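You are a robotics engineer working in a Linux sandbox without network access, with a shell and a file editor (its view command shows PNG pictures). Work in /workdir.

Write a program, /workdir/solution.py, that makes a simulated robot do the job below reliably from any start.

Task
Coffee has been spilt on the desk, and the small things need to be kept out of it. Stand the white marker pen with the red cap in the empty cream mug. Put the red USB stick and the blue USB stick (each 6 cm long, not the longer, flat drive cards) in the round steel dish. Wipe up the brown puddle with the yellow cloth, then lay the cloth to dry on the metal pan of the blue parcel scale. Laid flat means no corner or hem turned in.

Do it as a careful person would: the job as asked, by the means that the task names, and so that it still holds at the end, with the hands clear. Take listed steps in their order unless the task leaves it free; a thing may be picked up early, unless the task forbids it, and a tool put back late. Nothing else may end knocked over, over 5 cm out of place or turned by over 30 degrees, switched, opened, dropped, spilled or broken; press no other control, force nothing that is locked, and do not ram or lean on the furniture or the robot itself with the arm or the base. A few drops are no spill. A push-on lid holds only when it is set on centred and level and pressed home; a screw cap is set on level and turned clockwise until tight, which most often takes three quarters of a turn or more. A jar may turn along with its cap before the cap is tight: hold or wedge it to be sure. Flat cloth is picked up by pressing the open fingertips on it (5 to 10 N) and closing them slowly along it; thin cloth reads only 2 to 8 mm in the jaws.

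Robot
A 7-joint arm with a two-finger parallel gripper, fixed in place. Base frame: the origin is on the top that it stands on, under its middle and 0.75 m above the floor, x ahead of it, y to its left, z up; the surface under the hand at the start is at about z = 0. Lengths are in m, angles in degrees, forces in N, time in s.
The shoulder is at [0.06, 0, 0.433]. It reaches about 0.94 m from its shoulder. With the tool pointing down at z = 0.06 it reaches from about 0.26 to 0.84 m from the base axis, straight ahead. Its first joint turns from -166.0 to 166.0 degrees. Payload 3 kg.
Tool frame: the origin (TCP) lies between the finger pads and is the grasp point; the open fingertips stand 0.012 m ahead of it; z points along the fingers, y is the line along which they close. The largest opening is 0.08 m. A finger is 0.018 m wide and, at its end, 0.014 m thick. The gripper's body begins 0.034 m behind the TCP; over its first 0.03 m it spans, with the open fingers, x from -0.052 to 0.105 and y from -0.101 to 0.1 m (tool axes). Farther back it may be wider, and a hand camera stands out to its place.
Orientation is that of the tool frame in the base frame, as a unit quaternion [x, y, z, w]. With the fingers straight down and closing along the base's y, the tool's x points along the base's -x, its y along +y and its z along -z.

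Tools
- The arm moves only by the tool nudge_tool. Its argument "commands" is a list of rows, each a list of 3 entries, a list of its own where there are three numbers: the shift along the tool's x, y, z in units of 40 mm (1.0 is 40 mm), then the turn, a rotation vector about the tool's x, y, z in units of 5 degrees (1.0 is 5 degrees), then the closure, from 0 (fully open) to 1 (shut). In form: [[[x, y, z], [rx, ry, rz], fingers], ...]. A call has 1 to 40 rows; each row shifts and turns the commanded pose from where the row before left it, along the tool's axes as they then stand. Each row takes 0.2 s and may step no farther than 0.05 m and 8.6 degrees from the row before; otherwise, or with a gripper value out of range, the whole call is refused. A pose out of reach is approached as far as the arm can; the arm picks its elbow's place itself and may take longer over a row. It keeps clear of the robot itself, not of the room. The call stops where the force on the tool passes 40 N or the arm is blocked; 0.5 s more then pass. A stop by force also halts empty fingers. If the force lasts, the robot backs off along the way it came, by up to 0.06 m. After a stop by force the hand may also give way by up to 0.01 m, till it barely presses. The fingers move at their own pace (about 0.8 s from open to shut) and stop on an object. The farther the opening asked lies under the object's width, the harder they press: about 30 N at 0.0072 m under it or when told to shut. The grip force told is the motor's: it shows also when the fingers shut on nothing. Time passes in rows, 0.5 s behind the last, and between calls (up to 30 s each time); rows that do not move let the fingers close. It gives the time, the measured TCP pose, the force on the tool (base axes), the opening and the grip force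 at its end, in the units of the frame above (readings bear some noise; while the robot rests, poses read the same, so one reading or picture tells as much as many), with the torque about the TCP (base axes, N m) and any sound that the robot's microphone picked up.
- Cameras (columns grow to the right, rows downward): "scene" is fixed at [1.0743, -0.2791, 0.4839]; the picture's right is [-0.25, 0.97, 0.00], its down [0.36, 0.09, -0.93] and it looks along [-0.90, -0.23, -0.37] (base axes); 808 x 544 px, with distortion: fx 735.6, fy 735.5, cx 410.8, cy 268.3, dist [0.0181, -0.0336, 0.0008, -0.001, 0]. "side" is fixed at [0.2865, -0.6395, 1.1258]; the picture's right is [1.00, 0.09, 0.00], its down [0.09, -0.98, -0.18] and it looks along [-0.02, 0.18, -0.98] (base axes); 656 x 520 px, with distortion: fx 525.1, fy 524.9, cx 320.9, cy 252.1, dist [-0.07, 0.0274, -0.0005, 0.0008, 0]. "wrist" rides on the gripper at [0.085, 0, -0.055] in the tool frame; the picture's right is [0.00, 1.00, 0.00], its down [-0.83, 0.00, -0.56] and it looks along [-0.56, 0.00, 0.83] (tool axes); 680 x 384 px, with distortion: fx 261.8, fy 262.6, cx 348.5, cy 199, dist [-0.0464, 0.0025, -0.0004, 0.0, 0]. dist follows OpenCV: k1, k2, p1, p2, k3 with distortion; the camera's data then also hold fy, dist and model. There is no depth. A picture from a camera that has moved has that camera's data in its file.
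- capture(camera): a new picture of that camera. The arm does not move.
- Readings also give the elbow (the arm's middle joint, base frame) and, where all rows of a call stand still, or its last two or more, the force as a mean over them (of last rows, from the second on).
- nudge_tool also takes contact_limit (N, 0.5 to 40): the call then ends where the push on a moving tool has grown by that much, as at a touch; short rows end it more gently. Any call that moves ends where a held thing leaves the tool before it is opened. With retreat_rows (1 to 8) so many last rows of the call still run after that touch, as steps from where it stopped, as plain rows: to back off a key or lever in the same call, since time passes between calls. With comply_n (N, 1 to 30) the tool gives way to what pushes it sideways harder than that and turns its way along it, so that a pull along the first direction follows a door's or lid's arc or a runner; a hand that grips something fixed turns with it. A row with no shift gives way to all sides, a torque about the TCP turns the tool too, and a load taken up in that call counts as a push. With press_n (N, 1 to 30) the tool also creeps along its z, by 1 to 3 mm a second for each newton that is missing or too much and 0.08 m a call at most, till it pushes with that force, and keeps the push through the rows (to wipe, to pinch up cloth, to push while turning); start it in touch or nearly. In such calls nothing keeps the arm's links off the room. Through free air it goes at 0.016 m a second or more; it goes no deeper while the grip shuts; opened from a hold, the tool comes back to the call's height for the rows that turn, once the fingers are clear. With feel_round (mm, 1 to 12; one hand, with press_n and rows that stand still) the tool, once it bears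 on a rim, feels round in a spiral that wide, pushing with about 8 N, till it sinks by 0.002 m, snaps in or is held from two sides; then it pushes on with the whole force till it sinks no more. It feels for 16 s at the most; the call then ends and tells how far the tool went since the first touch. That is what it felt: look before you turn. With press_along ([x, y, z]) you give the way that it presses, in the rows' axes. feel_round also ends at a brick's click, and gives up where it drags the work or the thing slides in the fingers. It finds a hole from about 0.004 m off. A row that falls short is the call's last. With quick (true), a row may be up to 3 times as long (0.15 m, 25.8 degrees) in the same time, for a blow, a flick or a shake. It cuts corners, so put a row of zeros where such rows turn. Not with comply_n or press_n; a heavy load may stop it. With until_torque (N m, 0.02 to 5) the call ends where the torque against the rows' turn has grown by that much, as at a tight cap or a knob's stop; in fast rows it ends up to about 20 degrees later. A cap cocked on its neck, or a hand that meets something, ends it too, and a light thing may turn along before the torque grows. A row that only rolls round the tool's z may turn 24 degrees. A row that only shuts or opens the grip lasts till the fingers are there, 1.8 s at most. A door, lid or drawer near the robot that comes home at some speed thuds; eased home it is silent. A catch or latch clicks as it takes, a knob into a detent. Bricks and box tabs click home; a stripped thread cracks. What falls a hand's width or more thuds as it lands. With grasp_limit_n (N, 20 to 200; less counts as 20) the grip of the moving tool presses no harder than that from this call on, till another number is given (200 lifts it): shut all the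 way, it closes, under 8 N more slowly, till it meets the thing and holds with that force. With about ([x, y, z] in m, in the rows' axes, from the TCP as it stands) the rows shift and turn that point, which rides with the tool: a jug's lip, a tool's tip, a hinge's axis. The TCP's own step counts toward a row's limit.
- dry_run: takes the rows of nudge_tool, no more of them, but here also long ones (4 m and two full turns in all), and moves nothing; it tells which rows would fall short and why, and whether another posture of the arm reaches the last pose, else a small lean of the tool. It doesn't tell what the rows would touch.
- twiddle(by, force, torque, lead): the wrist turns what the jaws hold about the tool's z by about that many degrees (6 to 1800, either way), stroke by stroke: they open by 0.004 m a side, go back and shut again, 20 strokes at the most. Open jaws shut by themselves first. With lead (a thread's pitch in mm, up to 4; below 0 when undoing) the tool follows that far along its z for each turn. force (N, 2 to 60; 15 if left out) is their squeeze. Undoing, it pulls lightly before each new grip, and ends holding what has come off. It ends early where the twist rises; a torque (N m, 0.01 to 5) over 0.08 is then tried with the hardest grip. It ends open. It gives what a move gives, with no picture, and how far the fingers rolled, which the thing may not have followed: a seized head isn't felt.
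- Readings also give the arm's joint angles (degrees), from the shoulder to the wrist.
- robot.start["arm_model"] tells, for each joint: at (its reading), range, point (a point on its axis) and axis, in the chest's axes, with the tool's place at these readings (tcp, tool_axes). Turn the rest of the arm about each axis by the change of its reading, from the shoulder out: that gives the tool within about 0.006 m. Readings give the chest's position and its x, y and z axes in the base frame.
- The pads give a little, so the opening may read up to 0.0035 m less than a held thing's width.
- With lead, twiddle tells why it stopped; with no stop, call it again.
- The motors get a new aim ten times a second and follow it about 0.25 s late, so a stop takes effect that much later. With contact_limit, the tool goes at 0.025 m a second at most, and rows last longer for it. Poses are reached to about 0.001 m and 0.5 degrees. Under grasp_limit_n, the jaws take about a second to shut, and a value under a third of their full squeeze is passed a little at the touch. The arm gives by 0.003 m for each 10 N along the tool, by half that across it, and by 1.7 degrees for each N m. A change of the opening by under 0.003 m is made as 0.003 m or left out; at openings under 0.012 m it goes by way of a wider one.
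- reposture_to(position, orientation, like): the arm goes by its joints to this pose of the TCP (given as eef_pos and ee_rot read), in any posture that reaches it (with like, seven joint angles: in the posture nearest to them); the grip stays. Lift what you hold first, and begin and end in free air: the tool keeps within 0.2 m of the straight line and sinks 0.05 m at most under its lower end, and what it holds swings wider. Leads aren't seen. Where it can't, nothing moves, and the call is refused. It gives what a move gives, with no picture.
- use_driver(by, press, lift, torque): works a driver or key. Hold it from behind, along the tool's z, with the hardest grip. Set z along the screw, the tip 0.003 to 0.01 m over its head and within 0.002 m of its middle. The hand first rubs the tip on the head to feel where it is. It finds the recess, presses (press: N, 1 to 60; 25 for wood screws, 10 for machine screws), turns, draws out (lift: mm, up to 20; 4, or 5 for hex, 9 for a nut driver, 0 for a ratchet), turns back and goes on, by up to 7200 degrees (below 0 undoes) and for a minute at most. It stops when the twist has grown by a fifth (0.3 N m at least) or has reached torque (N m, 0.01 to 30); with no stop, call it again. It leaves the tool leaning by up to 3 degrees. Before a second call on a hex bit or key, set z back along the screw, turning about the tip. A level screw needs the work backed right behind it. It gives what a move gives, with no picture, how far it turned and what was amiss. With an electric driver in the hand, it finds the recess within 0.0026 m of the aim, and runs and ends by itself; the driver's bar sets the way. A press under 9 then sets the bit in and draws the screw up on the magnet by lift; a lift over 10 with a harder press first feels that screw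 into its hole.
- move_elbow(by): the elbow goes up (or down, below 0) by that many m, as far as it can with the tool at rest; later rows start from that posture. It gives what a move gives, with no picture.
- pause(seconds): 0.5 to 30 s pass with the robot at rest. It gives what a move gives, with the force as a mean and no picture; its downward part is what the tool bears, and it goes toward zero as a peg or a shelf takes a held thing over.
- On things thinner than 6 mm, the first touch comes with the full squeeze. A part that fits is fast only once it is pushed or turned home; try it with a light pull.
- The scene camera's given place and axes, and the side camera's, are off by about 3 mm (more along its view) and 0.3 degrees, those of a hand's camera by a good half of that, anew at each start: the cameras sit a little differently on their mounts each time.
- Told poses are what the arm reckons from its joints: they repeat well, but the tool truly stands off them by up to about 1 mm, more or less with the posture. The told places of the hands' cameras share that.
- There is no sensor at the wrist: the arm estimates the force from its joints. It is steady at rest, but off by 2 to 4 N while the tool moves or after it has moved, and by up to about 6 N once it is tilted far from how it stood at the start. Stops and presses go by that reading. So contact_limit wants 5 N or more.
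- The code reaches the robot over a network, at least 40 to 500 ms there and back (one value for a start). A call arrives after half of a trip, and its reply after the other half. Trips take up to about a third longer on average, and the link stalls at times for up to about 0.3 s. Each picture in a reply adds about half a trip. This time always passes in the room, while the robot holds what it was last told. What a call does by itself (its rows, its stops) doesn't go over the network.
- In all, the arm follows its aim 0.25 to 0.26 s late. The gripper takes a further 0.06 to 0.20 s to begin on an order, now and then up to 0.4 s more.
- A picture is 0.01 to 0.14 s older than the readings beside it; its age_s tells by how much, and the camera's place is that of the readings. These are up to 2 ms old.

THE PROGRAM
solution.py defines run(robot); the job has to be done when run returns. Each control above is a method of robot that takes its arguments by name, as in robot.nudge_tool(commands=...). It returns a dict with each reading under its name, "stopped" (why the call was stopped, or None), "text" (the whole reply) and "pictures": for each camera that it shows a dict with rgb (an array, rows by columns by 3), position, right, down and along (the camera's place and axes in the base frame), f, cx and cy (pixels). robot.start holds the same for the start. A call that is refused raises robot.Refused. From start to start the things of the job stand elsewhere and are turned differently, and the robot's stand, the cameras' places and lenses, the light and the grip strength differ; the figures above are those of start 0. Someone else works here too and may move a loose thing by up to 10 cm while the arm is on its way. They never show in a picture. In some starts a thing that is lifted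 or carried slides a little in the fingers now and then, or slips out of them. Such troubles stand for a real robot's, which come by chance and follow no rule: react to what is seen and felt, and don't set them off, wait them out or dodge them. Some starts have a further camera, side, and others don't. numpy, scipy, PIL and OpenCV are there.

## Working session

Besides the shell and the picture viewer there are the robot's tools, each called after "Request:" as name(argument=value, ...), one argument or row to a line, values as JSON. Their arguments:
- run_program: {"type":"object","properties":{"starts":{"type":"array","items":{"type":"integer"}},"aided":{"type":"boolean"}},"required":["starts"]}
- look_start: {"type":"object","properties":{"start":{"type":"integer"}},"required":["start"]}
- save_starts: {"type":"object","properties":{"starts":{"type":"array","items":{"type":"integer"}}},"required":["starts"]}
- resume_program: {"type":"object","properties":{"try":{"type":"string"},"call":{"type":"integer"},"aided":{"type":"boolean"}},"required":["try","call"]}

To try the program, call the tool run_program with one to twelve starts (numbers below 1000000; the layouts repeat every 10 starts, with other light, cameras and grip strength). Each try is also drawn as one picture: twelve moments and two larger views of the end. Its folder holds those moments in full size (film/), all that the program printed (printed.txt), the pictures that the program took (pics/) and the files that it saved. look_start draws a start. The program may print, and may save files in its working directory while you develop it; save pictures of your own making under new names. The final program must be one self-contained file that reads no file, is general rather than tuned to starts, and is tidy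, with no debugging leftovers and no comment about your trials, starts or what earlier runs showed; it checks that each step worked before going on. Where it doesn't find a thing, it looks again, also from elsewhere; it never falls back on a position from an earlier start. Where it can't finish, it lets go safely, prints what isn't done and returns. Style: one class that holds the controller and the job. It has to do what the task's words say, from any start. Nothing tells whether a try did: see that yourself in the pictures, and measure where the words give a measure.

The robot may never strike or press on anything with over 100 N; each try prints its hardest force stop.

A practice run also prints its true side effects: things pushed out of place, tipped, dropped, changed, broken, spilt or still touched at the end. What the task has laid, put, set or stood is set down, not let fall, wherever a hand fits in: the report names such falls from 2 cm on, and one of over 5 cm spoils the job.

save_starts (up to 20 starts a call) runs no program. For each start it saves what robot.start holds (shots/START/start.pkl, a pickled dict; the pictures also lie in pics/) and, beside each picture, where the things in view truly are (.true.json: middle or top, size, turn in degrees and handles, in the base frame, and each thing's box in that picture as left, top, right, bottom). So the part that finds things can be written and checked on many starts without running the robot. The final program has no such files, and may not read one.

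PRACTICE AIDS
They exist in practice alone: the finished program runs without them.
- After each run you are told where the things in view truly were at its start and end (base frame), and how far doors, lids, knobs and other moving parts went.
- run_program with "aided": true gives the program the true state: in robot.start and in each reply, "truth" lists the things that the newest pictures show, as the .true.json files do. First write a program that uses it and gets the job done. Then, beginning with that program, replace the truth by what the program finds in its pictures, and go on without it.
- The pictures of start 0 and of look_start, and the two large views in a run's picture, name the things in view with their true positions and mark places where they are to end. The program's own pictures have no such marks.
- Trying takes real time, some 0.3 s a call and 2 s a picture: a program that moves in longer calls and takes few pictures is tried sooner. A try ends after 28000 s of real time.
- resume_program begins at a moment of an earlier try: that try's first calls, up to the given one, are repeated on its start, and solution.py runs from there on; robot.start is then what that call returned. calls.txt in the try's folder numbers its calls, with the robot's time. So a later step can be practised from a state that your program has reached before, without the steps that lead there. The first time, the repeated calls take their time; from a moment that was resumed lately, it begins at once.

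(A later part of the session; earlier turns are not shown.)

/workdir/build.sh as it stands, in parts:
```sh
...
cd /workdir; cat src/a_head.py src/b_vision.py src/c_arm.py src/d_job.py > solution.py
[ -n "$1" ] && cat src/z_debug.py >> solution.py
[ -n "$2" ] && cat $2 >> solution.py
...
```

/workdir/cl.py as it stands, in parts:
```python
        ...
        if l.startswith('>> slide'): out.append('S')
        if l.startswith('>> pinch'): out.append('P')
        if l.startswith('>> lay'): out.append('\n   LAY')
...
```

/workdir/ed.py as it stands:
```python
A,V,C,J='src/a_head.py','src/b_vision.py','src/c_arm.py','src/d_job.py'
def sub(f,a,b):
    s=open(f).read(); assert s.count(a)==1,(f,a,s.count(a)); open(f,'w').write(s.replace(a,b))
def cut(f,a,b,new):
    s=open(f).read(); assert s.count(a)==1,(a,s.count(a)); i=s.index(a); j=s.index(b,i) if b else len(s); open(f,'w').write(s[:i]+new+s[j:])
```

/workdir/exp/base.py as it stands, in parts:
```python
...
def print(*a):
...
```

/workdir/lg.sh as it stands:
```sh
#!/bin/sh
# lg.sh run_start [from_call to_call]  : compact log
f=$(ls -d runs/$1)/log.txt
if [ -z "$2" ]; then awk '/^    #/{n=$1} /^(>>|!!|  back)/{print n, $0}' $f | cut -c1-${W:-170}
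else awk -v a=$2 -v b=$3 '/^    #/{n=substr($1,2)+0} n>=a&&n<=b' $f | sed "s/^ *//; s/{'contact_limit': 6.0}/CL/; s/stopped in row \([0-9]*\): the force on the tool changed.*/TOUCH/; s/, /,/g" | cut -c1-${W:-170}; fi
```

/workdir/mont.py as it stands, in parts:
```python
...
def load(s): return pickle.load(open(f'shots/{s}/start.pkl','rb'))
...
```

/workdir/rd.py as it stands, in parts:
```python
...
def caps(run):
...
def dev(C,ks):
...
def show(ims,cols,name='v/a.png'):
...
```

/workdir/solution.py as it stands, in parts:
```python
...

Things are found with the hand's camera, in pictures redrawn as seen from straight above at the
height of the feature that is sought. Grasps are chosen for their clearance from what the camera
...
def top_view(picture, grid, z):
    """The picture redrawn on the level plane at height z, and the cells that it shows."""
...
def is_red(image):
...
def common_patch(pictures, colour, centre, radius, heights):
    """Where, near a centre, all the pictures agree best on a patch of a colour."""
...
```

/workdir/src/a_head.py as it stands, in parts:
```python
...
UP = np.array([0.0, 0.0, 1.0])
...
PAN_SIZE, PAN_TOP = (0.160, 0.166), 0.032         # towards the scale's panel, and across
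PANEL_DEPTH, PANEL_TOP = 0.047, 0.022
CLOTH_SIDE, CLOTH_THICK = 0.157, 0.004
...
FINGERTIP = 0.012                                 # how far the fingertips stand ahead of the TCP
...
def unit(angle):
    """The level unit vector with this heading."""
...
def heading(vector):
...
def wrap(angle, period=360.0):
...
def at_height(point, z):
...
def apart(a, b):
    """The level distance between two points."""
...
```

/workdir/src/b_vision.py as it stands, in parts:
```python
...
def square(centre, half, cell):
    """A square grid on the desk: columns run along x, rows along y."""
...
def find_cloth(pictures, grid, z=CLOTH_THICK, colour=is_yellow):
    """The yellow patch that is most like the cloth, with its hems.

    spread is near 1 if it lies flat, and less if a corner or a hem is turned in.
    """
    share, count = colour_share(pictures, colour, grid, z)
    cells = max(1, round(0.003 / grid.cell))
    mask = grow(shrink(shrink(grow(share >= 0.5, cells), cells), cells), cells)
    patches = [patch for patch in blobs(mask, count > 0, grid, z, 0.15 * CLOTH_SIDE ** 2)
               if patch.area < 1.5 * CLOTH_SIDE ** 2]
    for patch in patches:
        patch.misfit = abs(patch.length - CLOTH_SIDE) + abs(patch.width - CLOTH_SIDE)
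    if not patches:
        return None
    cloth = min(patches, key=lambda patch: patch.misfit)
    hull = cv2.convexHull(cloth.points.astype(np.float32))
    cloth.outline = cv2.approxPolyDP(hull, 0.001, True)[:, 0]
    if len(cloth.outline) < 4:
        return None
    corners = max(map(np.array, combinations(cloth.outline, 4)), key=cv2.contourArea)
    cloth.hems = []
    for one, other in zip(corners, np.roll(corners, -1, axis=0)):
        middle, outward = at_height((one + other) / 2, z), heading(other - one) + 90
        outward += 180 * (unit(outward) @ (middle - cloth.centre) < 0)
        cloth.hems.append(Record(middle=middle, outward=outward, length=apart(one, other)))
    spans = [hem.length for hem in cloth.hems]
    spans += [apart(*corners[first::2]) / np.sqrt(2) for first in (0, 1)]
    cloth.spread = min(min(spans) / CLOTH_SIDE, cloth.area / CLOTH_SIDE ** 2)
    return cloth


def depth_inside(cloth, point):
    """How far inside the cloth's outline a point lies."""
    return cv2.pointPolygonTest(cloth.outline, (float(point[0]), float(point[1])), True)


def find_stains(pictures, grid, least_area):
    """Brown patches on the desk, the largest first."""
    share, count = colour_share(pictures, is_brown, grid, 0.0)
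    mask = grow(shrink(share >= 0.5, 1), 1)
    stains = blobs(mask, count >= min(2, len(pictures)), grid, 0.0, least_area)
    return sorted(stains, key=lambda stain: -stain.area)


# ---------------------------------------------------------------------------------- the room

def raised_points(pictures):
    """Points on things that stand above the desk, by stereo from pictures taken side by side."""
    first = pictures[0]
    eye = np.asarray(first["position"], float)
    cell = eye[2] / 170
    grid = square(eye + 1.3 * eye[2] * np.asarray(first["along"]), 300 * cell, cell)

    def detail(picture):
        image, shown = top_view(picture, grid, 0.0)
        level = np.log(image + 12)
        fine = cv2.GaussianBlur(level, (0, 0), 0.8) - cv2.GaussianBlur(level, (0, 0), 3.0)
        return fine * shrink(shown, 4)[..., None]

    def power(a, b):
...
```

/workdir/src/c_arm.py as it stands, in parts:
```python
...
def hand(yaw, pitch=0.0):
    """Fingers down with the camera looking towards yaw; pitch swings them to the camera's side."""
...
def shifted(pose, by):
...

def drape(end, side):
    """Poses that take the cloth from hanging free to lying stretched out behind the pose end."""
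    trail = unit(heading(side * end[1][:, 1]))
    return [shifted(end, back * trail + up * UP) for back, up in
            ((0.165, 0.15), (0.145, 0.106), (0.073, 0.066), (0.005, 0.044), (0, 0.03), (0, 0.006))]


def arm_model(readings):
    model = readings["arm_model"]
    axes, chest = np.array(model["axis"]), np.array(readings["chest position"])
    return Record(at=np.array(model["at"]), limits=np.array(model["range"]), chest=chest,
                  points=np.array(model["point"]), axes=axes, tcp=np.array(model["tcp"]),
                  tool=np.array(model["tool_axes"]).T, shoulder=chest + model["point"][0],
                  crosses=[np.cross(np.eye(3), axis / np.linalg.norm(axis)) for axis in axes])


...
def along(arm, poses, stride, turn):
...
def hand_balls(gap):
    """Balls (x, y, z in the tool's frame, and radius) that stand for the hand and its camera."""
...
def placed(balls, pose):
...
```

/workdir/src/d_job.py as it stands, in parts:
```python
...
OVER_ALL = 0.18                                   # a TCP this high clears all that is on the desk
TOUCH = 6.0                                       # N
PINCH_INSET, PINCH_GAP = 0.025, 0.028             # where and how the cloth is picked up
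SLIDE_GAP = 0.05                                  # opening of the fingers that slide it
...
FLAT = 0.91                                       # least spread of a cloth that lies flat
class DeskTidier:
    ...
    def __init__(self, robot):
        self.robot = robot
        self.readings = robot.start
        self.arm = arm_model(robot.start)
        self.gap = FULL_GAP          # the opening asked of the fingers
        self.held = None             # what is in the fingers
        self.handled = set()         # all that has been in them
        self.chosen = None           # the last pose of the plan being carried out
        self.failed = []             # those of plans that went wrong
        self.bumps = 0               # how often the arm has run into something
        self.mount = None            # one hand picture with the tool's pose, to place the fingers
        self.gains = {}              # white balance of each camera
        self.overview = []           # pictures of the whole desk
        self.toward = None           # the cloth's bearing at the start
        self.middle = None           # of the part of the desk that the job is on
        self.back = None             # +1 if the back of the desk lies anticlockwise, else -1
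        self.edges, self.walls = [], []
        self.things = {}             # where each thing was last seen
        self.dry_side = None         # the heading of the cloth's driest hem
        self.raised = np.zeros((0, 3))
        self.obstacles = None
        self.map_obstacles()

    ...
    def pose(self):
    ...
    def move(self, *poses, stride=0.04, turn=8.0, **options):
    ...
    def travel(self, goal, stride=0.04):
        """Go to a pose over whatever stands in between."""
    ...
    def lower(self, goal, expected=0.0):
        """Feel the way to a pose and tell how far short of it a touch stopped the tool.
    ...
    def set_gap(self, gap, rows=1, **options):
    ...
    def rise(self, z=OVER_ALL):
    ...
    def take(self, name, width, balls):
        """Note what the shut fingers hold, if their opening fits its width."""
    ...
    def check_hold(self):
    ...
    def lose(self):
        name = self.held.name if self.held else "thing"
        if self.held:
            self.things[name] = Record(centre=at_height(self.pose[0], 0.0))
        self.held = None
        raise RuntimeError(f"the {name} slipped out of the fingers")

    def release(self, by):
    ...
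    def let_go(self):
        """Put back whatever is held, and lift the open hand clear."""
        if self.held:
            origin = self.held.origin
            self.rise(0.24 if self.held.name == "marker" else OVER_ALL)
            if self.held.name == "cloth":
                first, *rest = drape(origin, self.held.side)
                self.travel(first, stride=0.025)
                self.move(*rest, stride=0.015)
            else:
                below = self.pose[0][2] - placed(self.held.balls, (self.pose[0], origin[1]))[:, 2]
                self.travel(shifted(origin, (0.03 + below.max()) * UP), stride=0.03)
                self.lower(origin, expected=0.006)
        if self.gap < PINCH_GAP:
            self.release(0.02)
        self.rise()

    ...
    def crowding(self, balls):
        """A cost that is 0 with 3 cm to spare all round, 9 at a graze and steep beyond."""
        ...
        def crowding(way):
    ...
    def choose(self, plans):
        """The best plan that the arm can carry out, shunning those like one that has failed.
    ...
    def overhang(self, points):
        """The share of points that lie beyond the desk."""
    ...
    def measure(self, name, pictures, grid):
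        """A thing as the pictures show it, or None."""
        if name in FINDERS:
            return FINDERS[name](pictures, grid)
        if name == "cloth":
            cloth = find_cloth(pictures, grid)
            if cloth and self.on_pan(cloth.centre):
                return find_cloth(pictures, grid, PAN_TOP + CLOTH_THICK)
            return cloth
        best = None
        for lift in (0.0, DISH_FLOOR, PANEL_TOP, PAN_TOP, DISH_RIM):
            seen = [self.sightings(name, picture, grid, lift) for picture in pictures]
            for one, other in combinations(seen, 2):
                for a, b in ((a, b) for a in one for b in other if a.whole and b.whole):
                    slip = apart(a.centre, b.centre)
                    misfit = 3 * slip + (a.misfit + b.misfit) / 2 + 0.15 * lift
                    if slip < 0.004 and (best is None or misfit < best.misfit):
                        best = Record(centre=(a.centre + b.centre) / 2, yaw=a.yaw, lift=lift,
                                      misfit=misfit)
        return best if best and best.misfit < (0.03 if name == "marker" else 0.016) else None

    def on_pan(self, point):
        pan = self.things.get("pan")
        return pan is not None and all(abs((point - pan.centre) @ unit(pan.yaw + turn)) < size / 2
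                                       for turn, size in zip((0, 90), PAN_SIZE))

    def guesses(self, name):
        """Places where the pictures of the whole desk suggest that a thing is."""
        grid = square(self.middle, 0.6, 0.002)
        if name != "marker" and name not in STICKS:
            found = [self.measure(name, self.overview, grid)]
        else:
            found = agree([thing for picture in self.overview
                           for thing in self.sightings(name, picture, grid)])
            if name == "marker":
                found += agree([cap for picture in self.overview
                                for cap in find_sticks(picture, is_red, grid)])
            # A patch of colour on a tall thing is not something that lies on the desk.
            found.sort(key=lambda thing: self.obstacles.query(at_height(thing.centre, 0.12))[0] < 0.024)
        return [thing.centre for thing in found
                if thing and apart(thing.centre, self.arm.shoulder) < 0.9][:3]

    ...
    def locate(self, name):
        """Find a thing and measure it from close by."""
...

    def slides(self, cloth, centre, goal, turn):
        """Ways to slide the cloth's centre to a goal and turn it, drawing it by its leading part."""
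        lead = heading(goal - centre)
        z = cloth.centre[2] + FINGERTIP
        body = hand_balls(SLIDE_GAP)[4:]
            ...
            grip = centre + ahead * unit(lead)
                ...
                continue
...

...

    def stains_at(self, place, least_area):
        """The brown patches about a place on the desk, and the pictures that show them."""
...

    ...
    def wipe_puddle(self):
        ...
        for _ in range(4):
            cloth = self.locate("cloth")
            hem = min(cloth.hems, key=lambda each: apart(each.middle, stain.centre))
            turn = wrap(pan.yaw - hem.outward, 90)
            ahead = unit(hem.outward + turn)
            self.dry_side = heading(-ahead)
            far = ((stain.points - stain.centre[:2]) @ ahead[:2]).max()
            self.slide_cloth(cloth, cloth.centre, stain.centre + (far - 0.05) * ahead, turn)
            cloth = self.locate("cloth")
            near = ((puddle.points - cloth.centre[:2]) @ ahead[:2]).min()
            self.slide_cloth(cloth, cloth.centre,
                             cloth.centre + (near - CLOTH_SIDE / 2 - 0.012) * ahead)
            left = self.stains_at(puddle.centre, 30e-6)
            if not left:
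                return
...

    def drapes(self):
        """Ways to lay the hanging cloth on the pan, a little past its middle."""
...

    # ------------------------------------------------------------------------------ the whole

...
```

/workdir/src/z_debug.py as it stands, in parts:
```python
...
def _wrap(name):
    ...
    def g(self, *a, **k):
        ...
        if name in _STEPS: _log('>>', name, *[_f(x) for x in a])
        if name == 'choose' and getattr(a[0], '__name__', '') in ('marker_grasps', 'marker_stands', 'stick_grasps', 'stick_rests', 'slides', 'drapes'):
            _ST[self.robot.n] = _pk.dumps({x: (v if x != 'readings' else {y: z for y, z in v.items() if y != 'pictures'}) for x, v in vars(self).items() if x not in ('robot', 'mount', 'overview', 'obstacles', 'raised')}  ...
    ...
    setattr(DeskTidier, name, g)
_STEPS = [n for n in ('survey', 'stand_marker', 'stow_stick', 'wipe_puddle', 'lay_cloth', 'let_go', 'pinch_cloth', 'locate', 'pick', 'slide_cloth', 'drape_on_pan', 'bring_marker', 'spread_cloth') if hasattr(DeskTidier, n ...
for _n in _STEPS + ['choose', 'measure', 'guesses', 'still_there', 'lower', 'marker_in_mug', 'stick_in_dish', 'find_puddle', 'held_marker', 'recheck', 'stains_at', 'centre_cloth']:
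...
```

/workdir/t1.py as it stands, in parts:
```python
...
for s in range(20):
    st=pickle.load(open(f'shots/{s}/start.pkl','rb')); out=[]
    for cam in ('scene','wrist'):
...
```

```bash
cd /workdir
cp -r src src_v2 && cat > /tmp/e.py <<'E'
from ed import *
cut(V,'''    corners = max(map(np.array, combinations(cloth.outline, 4)), key=cv2.contourArea)''','def depth_inside','''    corners = max(map(np.array, combinations(cloth.outline, 4)), key=cv2.contourArea)
    spans = [apart(corners[first], corners[first - 1]) for first in range(4)]
    spans += [apart(*corners[first::2]) / np.sqrt(2) for first in (0, 1)]
    cloth.spread = min(min(spans) / CLOTH_SIDE, cloth.area / CLOTH_SIDE ** 2)
    sides = (cloth.outline - np.roll(cloth.outline, 1, axis=0)) @ (1, 1j)
    cloth.yaw = max(range(90), key=lambda yaw: abs(sides) @ np.exp(
        -(wrap(np.angle(sides, deg=True) - yaw, 90) / 14) ** 2))
    return cloth


def hem_offset(cloth, origin, outward):
    """How far from a point the hem lies that faces a heading."""
    points = cloth.points - origin[:2]
    strips = np.rint(points @ unit(outward + 90)[:2] / 0.008)
    reach = points @ unit(outward)[:2]
    return np.percentile([reach[strips == strip].max() for strip in np.unique(strips)], 65)


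def cloth_middle(cloth, support=None):
    """Midway between the hems; a hem that hangs off the support centred there does not count."""
    origin = cloth.centre if support is None else at_height(support, cloth.centre[2])
    middle = origin
    for yaw in (cloth.yaw, cloth.yaw + 90):
        ahead, behind = hem_offset(cloth, origin, yaw), hem_offset(cloth, origin, yaw + 180)
        if support is not None and max(ahead, behind) > CLOTH_SIDE / 2 + 0.015:
            offset = np.sign(ahead - behind) * (CLOTH_SIDE / 2 - min(ahead, behind))
        else:
            offset = (ahead - behind) / 2
        middle = middle + offset * unit(yaw)
    return middle


def fold_side(cloth, middle):
    """The heading of the hem or corner where the cloth falls most short of a square."""
    def lack(turn):
        reach = (cloth.outline - middle[:2]) @ unit(cloth.yaw + turn)[:2]
        return CLOTH_SIDE / 2 * abs(unit(turn)).sum() - reach.max()

    return cloth.yaw + max(range(0, 360, 45), key=lack)


''')
sub(V,'''    """The yellow patch that is most like the cloth, with its hems.
''','''    """The yellow patch that is most like the cloth; yaw runs along one of its hems.
''')
cut(C,'def drape(end, side):','def arm_model','')
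cut(J,'PINCH_INSET, PINCH_GAP =','FLAT = ','''PINCH_INSET, PINCH_GAP = 0.026, 0.028             # where and how the cloth is picked up
DRAG_HEIGHT = 0.088                               # its hem then clears the scale, its tail trails
SLIDE_GAP = 0.05                                  # opening of the fingers that slide it
UNROLL = 0.06                                     # a slide this long draws out what is tucked under
''')
sub(J,'''        self.dry_side = None         # the heading of the cloth's driest hem
''','')
cut(J,'''        if self.held:
            origin = self.held.origin''','''        if self.gap < PINCH_GAP:''','''        if self.held and self.held.name == "cloth":
            position, rotation = self.pose
            self.lower((at_height(position, self.surface(position, 0.04) + 0.024), rotation))
        elif self.held:
            origin = self.held.origin
            self.rise(0.24 if self.held.name == "marker" else OVER_ALL)
            below = self.pose[0][2] - placed(self.held.balls, (self.pose[0], origin[1]))[:, 2]
            self.travel(shifted(origin, (0.03 + below.max()) * UP), stride=0.03)
            self.lower(origin, expected=0.006)
''')
sub(J,'''            if cloth and self.on_pan(cloth.centre):
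''','''            if cloth and self.on_pan(cloth):
''')
cut(J,'    def on_pan(self, point):','    def guesses','''    def surface(self, points, margin=0.0):
        """The height of the desk or the scale at points, the scale being wider by a margin."""
        points = np.asarray(points)[..., :2]
        if "pan" not in self.things:
            return np.zeros(points.shape[:-1])
        pan = self.things["pan"]
        ahead, across = ((points - pan.centre[:2]) @ unit(pan.yaw + turn)[:2] for turn in (0, 90))
        length, width = np.array(PAN_SIZE) / 2 + margin
        return (abs(across) < width) * np.maximum(
            PAN_TOP * (abs(ahead) < length),
            PANEL_TOP * (abs(ahead - PANEL_DEPTH / 2) < length + PANEL_DEPTH / 2))

    def on_pan(self, cloth):
        return (self.surface(cloth.points) == PAN_TOP).mean() > 0.25

''')
cut(J,'    def slides(self, cloth','    def stains_at','''    def footing(self, poses, gap):
        """The height of the one surface, desk or pan, that is under both fingers at all the poses.

        None if there is a step or the panel with its keys.
        """
        fingers = [position + side * (gap / 2 + 0.007) * rotation[:, 1]
                   for position, rotation in poses for side in (-1, 1)]
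        if (self.surface(fingers, -0.004) == PAN_TOP).all():
            return PAN_TOP
        return None if self.surface(fingers, 0.012).any() or self.overhang(fingers) else 0.0

    def slides(self, cloth, middle, goal, turn):
        """Ways to slide the cloth's middle to a goal and turn it, drawing it by its leading part."""
        lead = heading(goal - middle)
        body = hand_balls(SLIDE_GAP)[4:]
        for ahead, skew in product((0.05, 0.035, 0.015, 0.0), range(0, 360, 15)):
            grip = middle + ahead * unit(lead)
            finger = (SLIDE_GAP / 2 + 0.007) * unit(lead + skew + 90)
            way = [(grip, lead + skew), (goal + ahead * unit(lead + turn), lead + skew + turn)]
            z = self.footing([(point, hand(yaw)) for point, yaw in way], SLIDE_GAP)
            if z is None or min(depth_inside(cloth, grip + side * finger) for side in (-1, 1)) < 0.014:
                continue
            for pitch in (0, -10, 10):
                start, end = ((at_height(point, z + CLOTH_THICK + FINGERTIP), hand(yaw, pitch))
                              for point, yaw in way)
                above = shifted(start, 0.04 * UP)
                yield Record(cost=1.5 * abs(unit(skew)[1]) + abs(pitch) / 6 + 80 * (0.05 - ahead),
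                             above=above, start=start, end=end, poses=[above, start, end],
                             tight=[(start, body), (end, body)])

    def touch_cloth(self, plan, gap):
        self.gap = gap
        self.travel(plan.above)
        if self.lower(shifted(plan.start, -0.01 * UP), expected=0.014) > 0.024:
            raise RuntimeError("the hand met something on its way to the cloth")

    def slide_cloth(self, cloth, middle, goal, turn=0.0):
        """Press the open fingertips on the cloth and draw it along."""
        plan = self.choose(self.slides(cloth, middle, goal, turn))
        self.touch_cloth(plan, SLIDE_GAP)
        self.move((at_height(plan.end[0], self.pose[0][2]), plan.end[1]), stride=0.008, turn=3.0,
                  press_n=6)
        self.things["cloth"] = Record(centre=goal)
        self.move(shifted(self.pose, 0.05 * UP), stride=0.02)

    def drags(self, cloth, lead, goal):
        """Ways to pinch the hem that faces a heading and drag the cloth's middle to a goal."""
        outward = lead + wrap(cloth.yaw - lead, 90)
        line = cloth_middle(cloth) + np.arange(0, 0.1, 0.001)[:, None] * unit(outward)
        hem = max(line, key=lambda point: (depth_inside(cloth, point) > 0, point @ unit(outward)))
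        body = hand_balls(PINCH_GAP)[4:]
        for more, side, pitch, less in product((0, 0.012, 0.024), (-90, 90), (0, -8, 8, -16, 16),
                                               (0, 0.015)):
            grip = (hem - (PINCH_INSET + more) * unit(outward), hand(outward + side, pitch / 2))
            z = self.footing([grip], PINCH_GAP)
            if z is None:
                continue
            start = (at_height(grip[0], z + CLOTH_THICK + FINGERTIP), grip[1])
            spot = goal + (0.042 - less) * unit(lead)
            path = [(at_height(grip[0], DRAG_HEIGHT), hand(outward + side, pitch))]
            path += [(at_height(spot, height), hand(lead + side, pitch))
                     for height in (DRAG_HEIGHT, goal[2] + 0.024)]
            above = shifted(start, 0.04 * UP)
            swept = np.vstack([placed(body, pose) for pose in along(self.arm, path, 0.02, 10)])
            yield Record(cost=abs(pitch) / 8 + 200 * more + 130 * less + self.crowding(swept),
                         above=above, start=start, path=path, poses=[above, start, *path],
                         tight=[(start, body)])

    def drag_cloth(self, cloth, lead, goal):
        """Lift one hem and drag the cloth by it; its tail trails, which keeps it from furling."""
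        plan = self.choose(self.drags(cloth, lead, goal))
        self.touch_cloth(plan, PINCH_GAP)
        self.set_gap(PINCH_GAP, rows=2, press_n=7)
        self.set_gap(0.0, rows=8, press_n=7)
        self.set_gap(0.0, rows=2)
        self.take("cloth", (0.001, 0.02), None)
        self.move(*plan.path, stride=0.015)
        self.check_hold()
        self.release(PINCH_GAP)
        self.things["cloth"] = Record(centre=goal - UNROLL / 2 * unit(lead))
        self.move(shifted(self.pose, 0.05 * UP), stride=0.015)

''')
cut(J,'''            cloth = self.locate("cloth")
            hem = min(cloth.hems''','''            left = self.stains_at(puddle''','''            cloth = self.locate("cloth")
            ahead = unit(pan.yaw + 90 * round((heading(stain.centre - cloth.centre) - pan.yaw) / 90))
            far = ((stain.points - stain.centre[:2]) @ ahead[:2]).max()
            self.slide_cloth(cloth, cloth.centre, stain.centre + (far - 0.05) * ahead,
                             wrap(pan.yaw - cloth.yaw, 90))
            cloth = self.locate("cloth")
            near = ((puddle.points - cloth.centre[:2]) @ ahead[:2]).min()
            self.slide_cloth(cloth, cloth.centre,
                             cloth.centre + (near - CLOTH_SIDE / 2 - 0.012) * ahead)
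''')
cut(J,'    def drapes(self):','    # ------------------------------------------------------------------------------ the whole','''    def spread_cloth(self, cloth, goal, leeway):
        """Slide the cloth to a goal, square to the pan; tell whether it then lies flat.

        A corner or a hem that is tucked under unrolls as the cloth is drawn away from it.
        """
        on_pan = self.on_pan(cloth)
        for left in range(8, -1, -1):
            middle = cloth_middle(cloth, goal if on_pan else None)
            off, turn = apart(middle, goal), wrap(self.things["pan"].yaw - cloth.yaw, 90)
            if cloth.spread > FLAT and off < leeway and abs(turn) < 4:
                return True
            if cloth.spread <= FLAT and off < 0.015 and abs(turn) < 12:
                if left < 2:
                    break
                self.slide_cloth(cloth, middle, goal - UNROLL * unit(fold_side(cloth, middle)))
            elif left:
                self.slide_cloth(cloth, middle, goal, turn)
            cloth = self.locate("cloth")
        return False

    def lay_cloth(self):
        """Drag the cloth over the panel and past the pan's far edge, and draw it back from there."""
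        cloth = self.locate("cloth")
        pan = self.things["pan"] if self.surface(cloth.points).any() else self.locate("pan")
        before = at_height(pan.centre, 0.0) + unit(pan.yaw) * (
            PAN_SIZE[0] / 2 + PANEL_DEPTH + UNROLL + CLOTH_SIDE / 2)
        if not self.on_pan(cloth):
            self.spread_cloth(cloth, before, 0.012)
            self.drag_cloth(self.things["cloth"], pan.yaw + 180, pan.centre - UNROLL * unit(pan.yaw))
            cloth = self.locate("cloth")
        if not self.on_pan(cloth):
            raise RuntimeError("the cloth did not get onto the pan")
        if not self.spread_cloth(cloth, pan.centre, 0.007):
            self.drag_cloth(self.things["cloth"], pan.yaw, before + UNROLL * unit(pan.yaw))
            raise RuntimeError("the cloth would not lie flat on the pan")

''')
sub('src/z_debug.py',"'slides', 'drapes')","'slides', 'drags')")
sub('src/z_debug.py',"'drape_on_pan', ","'drag_cloth', ")
E
PYTHONPATH=. python3 /tmp/e.py; sed -i "s/>> pinch/>> drag/" cl.py; ./build.sh debug; ./lg.sh 008_start4 | head -32; W=200 ./lg.sh 008_start4 44 56 | grep -v TRUE
```

```text
 >> survey
#37   back -1 edges [{normal=[1000,-9,0] offset=0.8568 length=0.636},{normal=[9,1000,0] offset=0.1562 length=0.618},{normal=[-9,-1000,0] offset=0.5738 length=0.2055}] wal
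#37 >> stand_marker
#37 >> locate mug
#44 >> locate marker
#44 !! choose RuntimeError('the arm cannot get there')
#44 !! locate RuntimeError('the arm cannot get there')
#44 !! stand_marker RuntimeError('the arm cannot get there')
#44 >> let_go
#44 >> stand_marker
#44 >> locate mug
#51 >> locate marker
#51 !! choose RuntimeError('the arm cannot get there')
#51 !! locate RuntimeError('the arm cannot get there')
#51 !! stand_marker RuntimeError('the arm cannot get there')
#51 >> let_go
#51 >> stand_marker
#51 >> locate mug
#58 >> locate marker
#58 !! choose RuntimeError('the arm cannot get there')
#58 !! locate RuntimeError('the arm cannot get there')
#58 !! stand_marker RuntimeError('the arm cannot get there')
#58 >> let_go
#58 >> stand_marker
#58 >> locate mug
#65 >> locate marker
#65 !! choose RuntimeError('the arm cannot get there')
#65 !! locate RuntimeError('the arm cannot get there')
#65 !! stand_marker RuntimeError('the arm cannot get there')
#65 >> let_go
#65 >> stand_marker
#65 >> locate mug
#44 cap19 wrist
= measure mug {centre=[479,89,95] score=0.7702} cpu0.1
>> locate marker
= guesses marker [[261,52,9],[495,-212,4],[305,57,4]] cpu0.7
!! choose RuntimeError('the arm cannot get there')
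!! locate RuntimeError('the arm cannot get there')
!! stand_marker RuntimeError('the arm cannot get there')
>> let_go
>> stand_marker
>> locate mug
= choose {cost=0.9022} cpu0.0
#46 t 41.9 6  <[460,99,223] y47 t12> F [1.5,-0.7,0.4] gap 0.08 0.0 q [32,5,-16,147,-7,39,-25]  
#47 cap20 wrist
#48 t 43.1 2  <[500,110,226] y47 t12> F [0.6,-0.6,1.2] gap 0.08 0.0 q [31,10,-15,139,-5,42,-27]  
#49 cap21 wrist
#50 t 44.1 1  <[490,149,223] y46 t12> F [1.3,-2.5,0.1] gap 0.08 0.0 q [34,11,-13,139,-5,42,-22]  
#51 cap22 wrist
= measure mug {centre=[480,87,95] score=0.7259} cpu0.1
>> locate marker
= guesses marker [[261,52,9],[495,-212,4],[305,57,4]] cpu0.7
!! choose RuntimeError('the arm cannot get there')
!! locate RuntimeError('the arm cannot get there')
!! stand_marker RuntimeError('the arm cannot get there')
>> let_go
>> stand_marker
>> locate mug
= choose {cost=0.8518} cpu0.0
#53 t 48.4 6  <[488,88,216] y11 t19> F [0.5,-0.6,-0.6] gap 0.08 0.0 q [29,14,-17,135,5,52,-4]  
#54 cap23 wrist
#55 t 49.6 2  <[527,96,214] y11 t19> F [0.1,-0.7,0.7] gap 0.08 0.0 q [28,19,-16,127,6,55,-5]  
#56 cap24 wrist
```

```bash
cd /workdir && cat > /tmp/e.py <<'E'
from ed import *
cut(J,'''        if not self.on_pan(cloth):
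            self.spread_cloth(cloth, before''','    # ------------------------------------------------------------------------------ the whole','''        if self.on_pan(cloth):
            if self.spread_cloth(cloth, pan.centre, 0.007):
                return
            self.drag_cloth(self.things["cloth"], pan.yaw, before + UNROLL * unit(pan.yaw))
            cloth = self.locate("cloth")
        self.spread_cloth(cloth, before, 0.012)
        self.drag_cloth(self.things["cloth"], pan.yaw + 180, pan.centre - UNROLL * unit(pan.yaw))
        cloth = self.locate("cloth")
        if not (self.on_pan(cloth) and self.spread_cloth(cloth, pan.centre, 0.007)):
            self.chosen = None
            raise RuntimeError("the cloth does not lie flat on the pan")

''')
sub(J,'for left in range(8, -1, -1):','for left in range(6, -1, -1):')
E
PYTHONPATH=. python3 /tmp/e.py; ./lg.sh 008_start0 | grep -v "let_go\|stand_marker\|locate mug" | head -24; W=200 ./lg.sh 008_start0 100 119 | grep -v "TRUE [^m]"; python3 rd.py 3 0.9 008_start0:1,2,108-118
```

```text
 >> survey
#37   back -1 edges [{normal=[713,701,0] offset=0.154 length=0.51},{normal=[-713,-701,0] offset=0.5753 length=0.2355},{normal=[701,-713,0] offset=0.8571 length=0.4305}] w
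#44 >> locate marker
#65 >> survey [5]
#100   back -1 edges [{normal=[713,701,0] offset=0.154 length=0.51},{normal=[-713,-701,0] offset=0.5753 length=0.2355},{normal=[701,-713,0] offset=0.8571 length=0.4305}] 
#114 >> pick marker {grasp=<[200,-182,15] y-195 t-14> gap=0.042 pitch=-14 cost=15.82 grip={tip=[-108,0,33] axis=[-970,0,242]}}
#118 !! still_there RuntimeError('the marker is not where it was')
#118 !! pick RuntimeError('the marker is not where it was')
#126 >> locate marker
#126 !! choose RuntimeError('the arm cannot get there')
#126 !! locate RuntimeError('the arm cannot get there')
#133 >> locate marker
#133 !! choose RuntimeError('the arm cannot get there')
#133 !! locate RuntimeError('the arm cannot get there')
#140 >> locate marker
#140 !! choose RuntimeError('the arm cannot get there')
#140 !! locate RuntimeError('the arm cannot get there')
#147 >> locate marker
#147 !! choose RuntimeError('the arm cannot get there')
#147 !! locate RuntimeError('the arm cannot get there')
#154 >> locate marker
#154 !! choose RuntimeError('the arm cannot get there')
#154 !! locate RuntimeError('the arm cannot get there')
#154 >> stow_stick red stick
#100 cap43 wrist
= measure mug {centre=[262,-447,95] score=0.7167} cpu0.7
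= measure dish {centre=[157,-367,42] score=0.6412} cpu0.4
= measure pan {centre=[315,-689,32] score=0.6209 yaw=44.5} cpu1.8
back -1 edges [{normal=[713,701,0] offset=0.154 length=0.51},{normal=[-713,-701,0] offset=0.5753 length=0.2355},{normal=[701,-713,0] offset=0.8571 length=0.4305}] walls 1 {'mug': '{centre=[262,-445,95
= guesses marker [[238,-571,4],[201,-182,4],[515,-572,4]] cpu0.6
= choose {cost=1.174} cpu0.0
#102 t 106.9 6  <[239,-576,179] y-72 t20> F [-1.9,2.2,-0.3] gap 0.08 0.0 q [-56,42,-20,96,15,66,-9]  
#103 cap44 wrist
#104 t 108.1 1  <[252,-613,181] y-72 t20> F [-1.5,-0.2,0.9] gap 0.08 0.0 q [-58,48,-20,84,15,71,-8]  
#105 cap45 wrist
#106 t 109.3 1  <[289,-602,180] y-72 t20> F [-1.9,0.6,-0.9] gap 0.08 0.0 q [-55,48,-19,84,16,71,-5]  
#107 cap46 wrist
= measure marker None cpu0.2
= choose {cost=6.054} cpu0.1
#109 t 115.2 12  <[217,-165,179] y-17 t19> F [-2.3,0.0,0.0] gap 0.08 0.1 q [-30,-8,-15,174,-20,33,-8]  
#110 cap47 wrist
#111 t 116.4 1  <[242,-195,180] y-17 t20> F [-1.4,0.9,-0.3] gap 0.08 0.0 q [-29,-2,-16,167,-17,35,-11]  
#112 cap48 wrist
#113 t 117.8 2  <[271,-167,180] y-16 t20> F [-2.5,0.6,-0.9] gap 0.08 0.0 q [-25,-2,-12,166,-13,35,-8]  
#114 cap49 wrist
= measure marker {centre=[156,-170,9] yaw=-15.08 lift=0 misfit=0.01114} cpu0.2
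= choose {grasp=<[200,-182,15] y-195 t-14> gap=0.042 pitch=-14 cost=15.82 grip={tip=[-108,0,33] axis=[-970,0,242]}} cpu0.0
>> pick marker {grasp=<[200,-182,15] y-195 t-14> gap=0.042 pitch=-14 cost=15.82 grip={tip=[-108,0,33] axis=[-970,0,242]}}
#116 t 127.2 24  <[208,-184,90] y-194 t-14> F [0.3,0.7,0.8] gap 0.0421 0.2 q [-43,20,-15,168,-49,5,-172]  
#117 t 129.5 8 CL <[200,-182,59] y-195 t-13> F [-2.0,1.2,1.5] gap 0.0421 0.2 q [-32,31,-24,164,-54,-4,-166]  
= lower 0 cpu0.0
#118 cap50 wrist
!! still_there RuntimeError('the marker is not where it was')
!! pick RuntimeError('the marker is not where it was')
!! stand_marker RuntimeError('the marker is not where it was')
>> let_go
#119 t 131.4 5  <[199,-182,136] y-195 t-13> F [-1.0,2.8,-1.5] gap 0.0421 0.0 q [-65,5,7,174,-42,15,-182]  
>> stand_marker
>> locate mug
= choose {cost=4.46} cpu0.1
```

View /workdir/v/a.png

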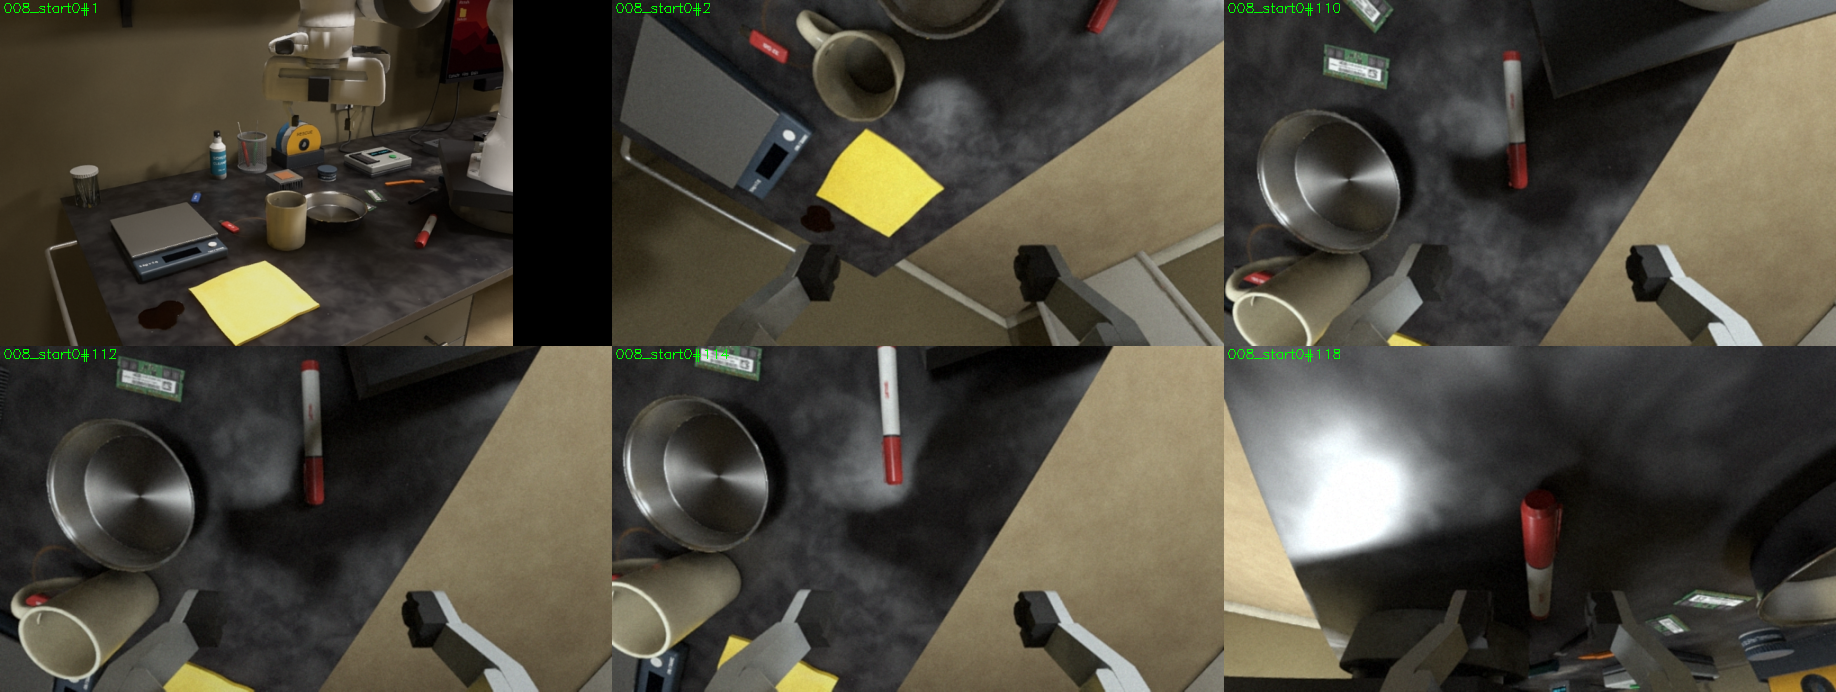

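```bash
cd /workdir && cat > /tmp/p.py <<'E'
import glob,pickle,numpy as np,cv2
import solution as S
from rd import *
ims=[]
def top(p,z,tag):
    g=S.square((0.0,0),0.33,0.0018); p['image']=p['rgb'].astype(np.float32); p.setdefault('clear',np.ones(p['rgb'].shape[:2],bool))
    for x in ('position','right','down','along'): p[x]=np.array(p[x])
    im,sh=S.top_view(p,g,z); im=(255*(im/255)**.5*sh[...,None]).astype(np.uint8).copy()
    for x in np.arange(-.3,.31,.1):
        for y in np.arange(-.3,.31,.1): cv2.circle(im,tuple(np.rint((np.array([x,y])-g.origin)/g.cell).astype(int).tolist()),1+int(abs(x)+abs(y)<.01),(0,255,0),-1)
    im=im[::-1].copy(); cv2.putText(im,tag,(3,12),0,.45,(0,255,0)); ims.append(im)
for s in range(20):
    d=pickle.load(open(f'shots/{s}/start.pkl','rb'))
    if 'side' in d['pictures'] and len(ims)<6: top(d['pictures']['side'],0,f'side {s}')
for r,n in (('008_start0',110),('008_start2',37),('008_start4',37),('008_start11',2)):
    C=caps(r); k=[i for i,c in enumerate(C) if c['n']==n]; top(dev(C,k)[0],0,r)
show(ims,5)
E
PYTHONPATH=. python3 /tmp/p.py
```

```text
Traceback (most recent call last):
  File "/tmp/p.py", line 1, in <module>
    import glob,pickle,numpy as np,cv2
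ModuleNotFoundError: No module named 'cv2'
```

View /workdir/v/a.png

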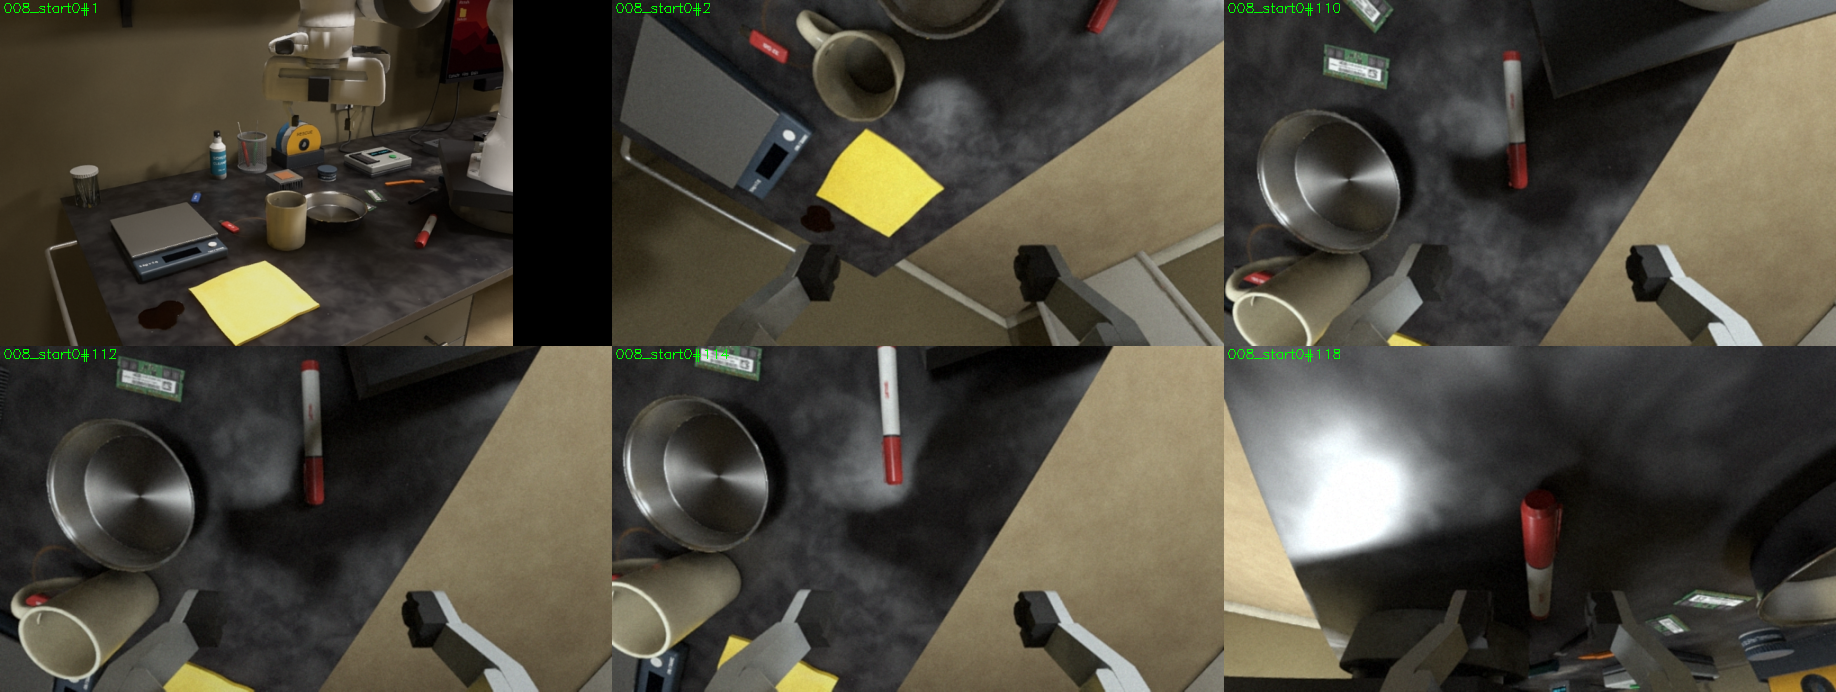

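```bash
cd /workdir && python3 - < /tmp/p.py && echo ok
```

```text
ok
```

View /workdir/v/a.png

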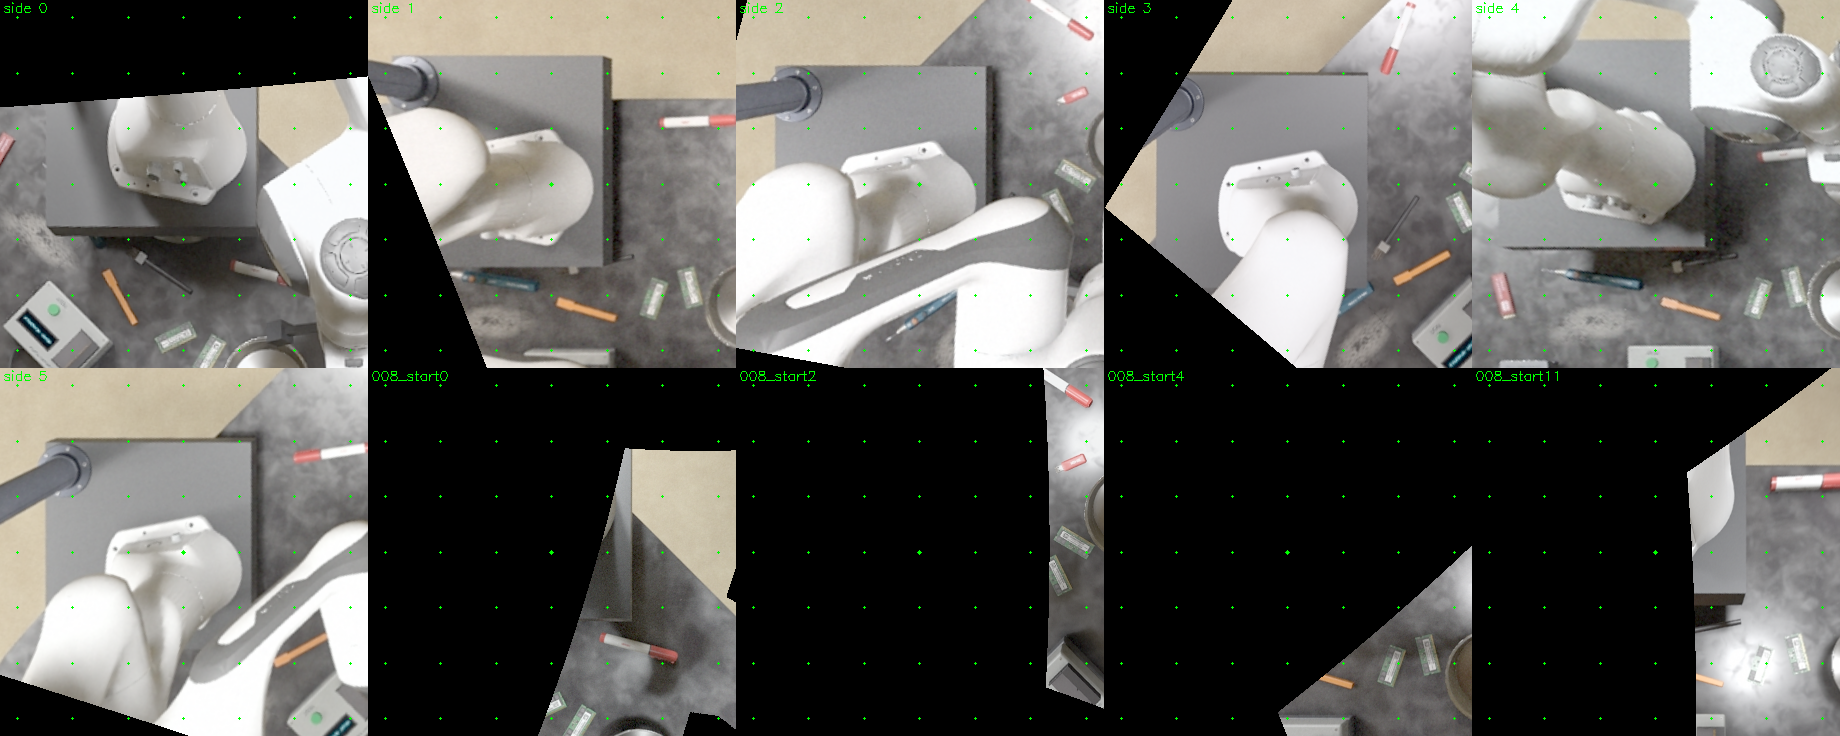

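```bash
cd /workdir && for s in 7 9; do awk '/^    #/{n=$1} /^(>> (stow|wipe)|!! (still|stow|pick))|TRUE usb|measure (red|blue)|in_dish|still_there/{print n,$0}' runs/008_start$s/log.txt | sed 's/  */ /g' | grep -A100 ">> stow" | cut -c1-140| awk '!(/TRUE/&&s[$5]++)'; done
```

```text
#75 >> stow_stick red stick
#82 = measure red stick {centre=[556,70,4] yaw=-151.7 lift=0 misfit=0.005857} cpu0.2
#86 TRUE usb stick1 [[0.499,0.052,0.005],29.0,0]
#86 !! still_there RuntimeError('the red stick is not where it was')
#86 !! pick RuntimeError('the red stick is not where it was')
#86 !! stow_stick RuntimeError('the red stick is not where it was')
#87 >> stow_stick red stick
#90 TRUE usb stick1 [[0.468,0.04,0.005],29.0,0]
#94 = measure red stick {centre=[463,34,4] yaw=-151.3 lift=0 misfit=0.002705} cpu0.2
#101 = measure red stick {centre=[465,35,4] yaw=-150.5 lift=0 misfit=0.004207} cpu0.2
#105 = still_there red stick [1,2,0] cpu0.0
#111 TRUE usb stick1 [[0.318,0.117,0.073],-135.0,0]
#119 TRUE usb stick1 [[0.315,0.116,0.019],-135.0,0]
#123 = stick_in_dish red stick False cpu2.0
#123 !! stow_stick RuntimeError('the red stick is not in the dish')
#123 >> stow_stick red stick
#130 = stick_in_dish red stick False cpu1.9
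#137 = measure red stick None cpu0.2
#180 = measure red stick {centre=[321,119,18] yaw=-135.1 lift=0.014 misfit=0.005241} cpu0.2
#184 = still_there red stick [-4,-1,0] cpu0.0
#190 TRUE usb stick1 [[0.331,0.08,0.073],-180.0,1]
#198 TRUE usb stick1 [[0.329,0.083,0.019],180.0,0]
#202 = stick_in_dish red stick False cpu3.1
#202 !! stow_stick RuntimeError('the red stick is not in the dish')
#202 >> stow_stick red stick
#209 = stick_in_dish red stick True cpu5.4
#209 >> stow_stick blue stick
#216 = measure blue stick {centre=[792,-29,4] yaw=83.71 lift=0 misfit=0.004682} cpu0.1
#220 = still_there blue stick [0,0,0] cpu0.0
#226 TRUE usb stick2 [[0.346,0.125,0.077],-31.0,12]
#234 TRUE usb stick2 [[0.341,0.123,0.019],-29.0,0]
#238 = stick_in_dish blue stick True cpu7.5
#238 >> wipe_puddle
#163 >> stow_stick red stick
#170 = measure red stick {centre=[438,-390,4] yaw=-135.8 lift=0 misfit=0.006649} cpu0.3
#174 = still_there red stick [0,0,0] cpu0.0
#180 TRUE usb stick1 [[0.323,-0.235,0.074],15.0,1]
#188 TRUE usb stick1 [[0.319,-0.234,0.019],15.0,0]
#192 = stick_in_dish red stick True cpu4.0
#192 >> stow_stick blue stick
#199 = measure blue stick {centre=[542,-570,4] yaw=111.4 lift=0 misfit=0.008065} cpu0.2
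#203 TRUE usb stick2 [[0.491,-0.502,0.005],-68.0,0]
#203 !! still_there RuntimeError('the blue stick is not where it was')
#203 !! pick RuntimeError('the blue stick is not where it was')
#203 !! stow_stick RuntimeError('the blue stick is not where it was')
#204 >> stow_stick blue stick
#211 = measure blue stick {centre=[488,-494,4] yaw=112.8 lift=0 misfit=0.005658} cpu0.2
#218 = measure blue stick {centre=[488,-494,4] yaw=112.6 lift=0 misfit=0.006457} cpu0.1
#222 = still_there blue stick [-1,-1,0] cpu0.0
#228 TRUE usb stick2 [[0.312,-0.283,0.077],-166.0,12]
#236 TRUE usb stick2 [[0.312,-0.285,0.019],-165.0,0]
#240 = stick_in_dish blue stick True cpu5.0
#240 >> wipe_puddle
```

```bash
cd /workdir; python3 - <<'E'
import solution as S
from rd import *
C=caps('008_start7'); ims=[]
for ns in ((119,121,123),(198,200,202)):
    P=dev(C,[i for i,c in enumerate(C) if c['n'] in ns]); c=np.array([.332,.106,.042]); g=S.square(c,.09,.0006)
    for p in P:
        im,sh=S.top_view(p,g,.023); m=S.is_red(im); ims+=[im,im*.4+m[...,None]*np.array([0,150,0])]
    r=S.common_patch(P,S.is_red,c,.064,[.023]); print(r and r.area)
show(ims,6)
E
```

```text
4.4999999999999996e-05
0.000243
```

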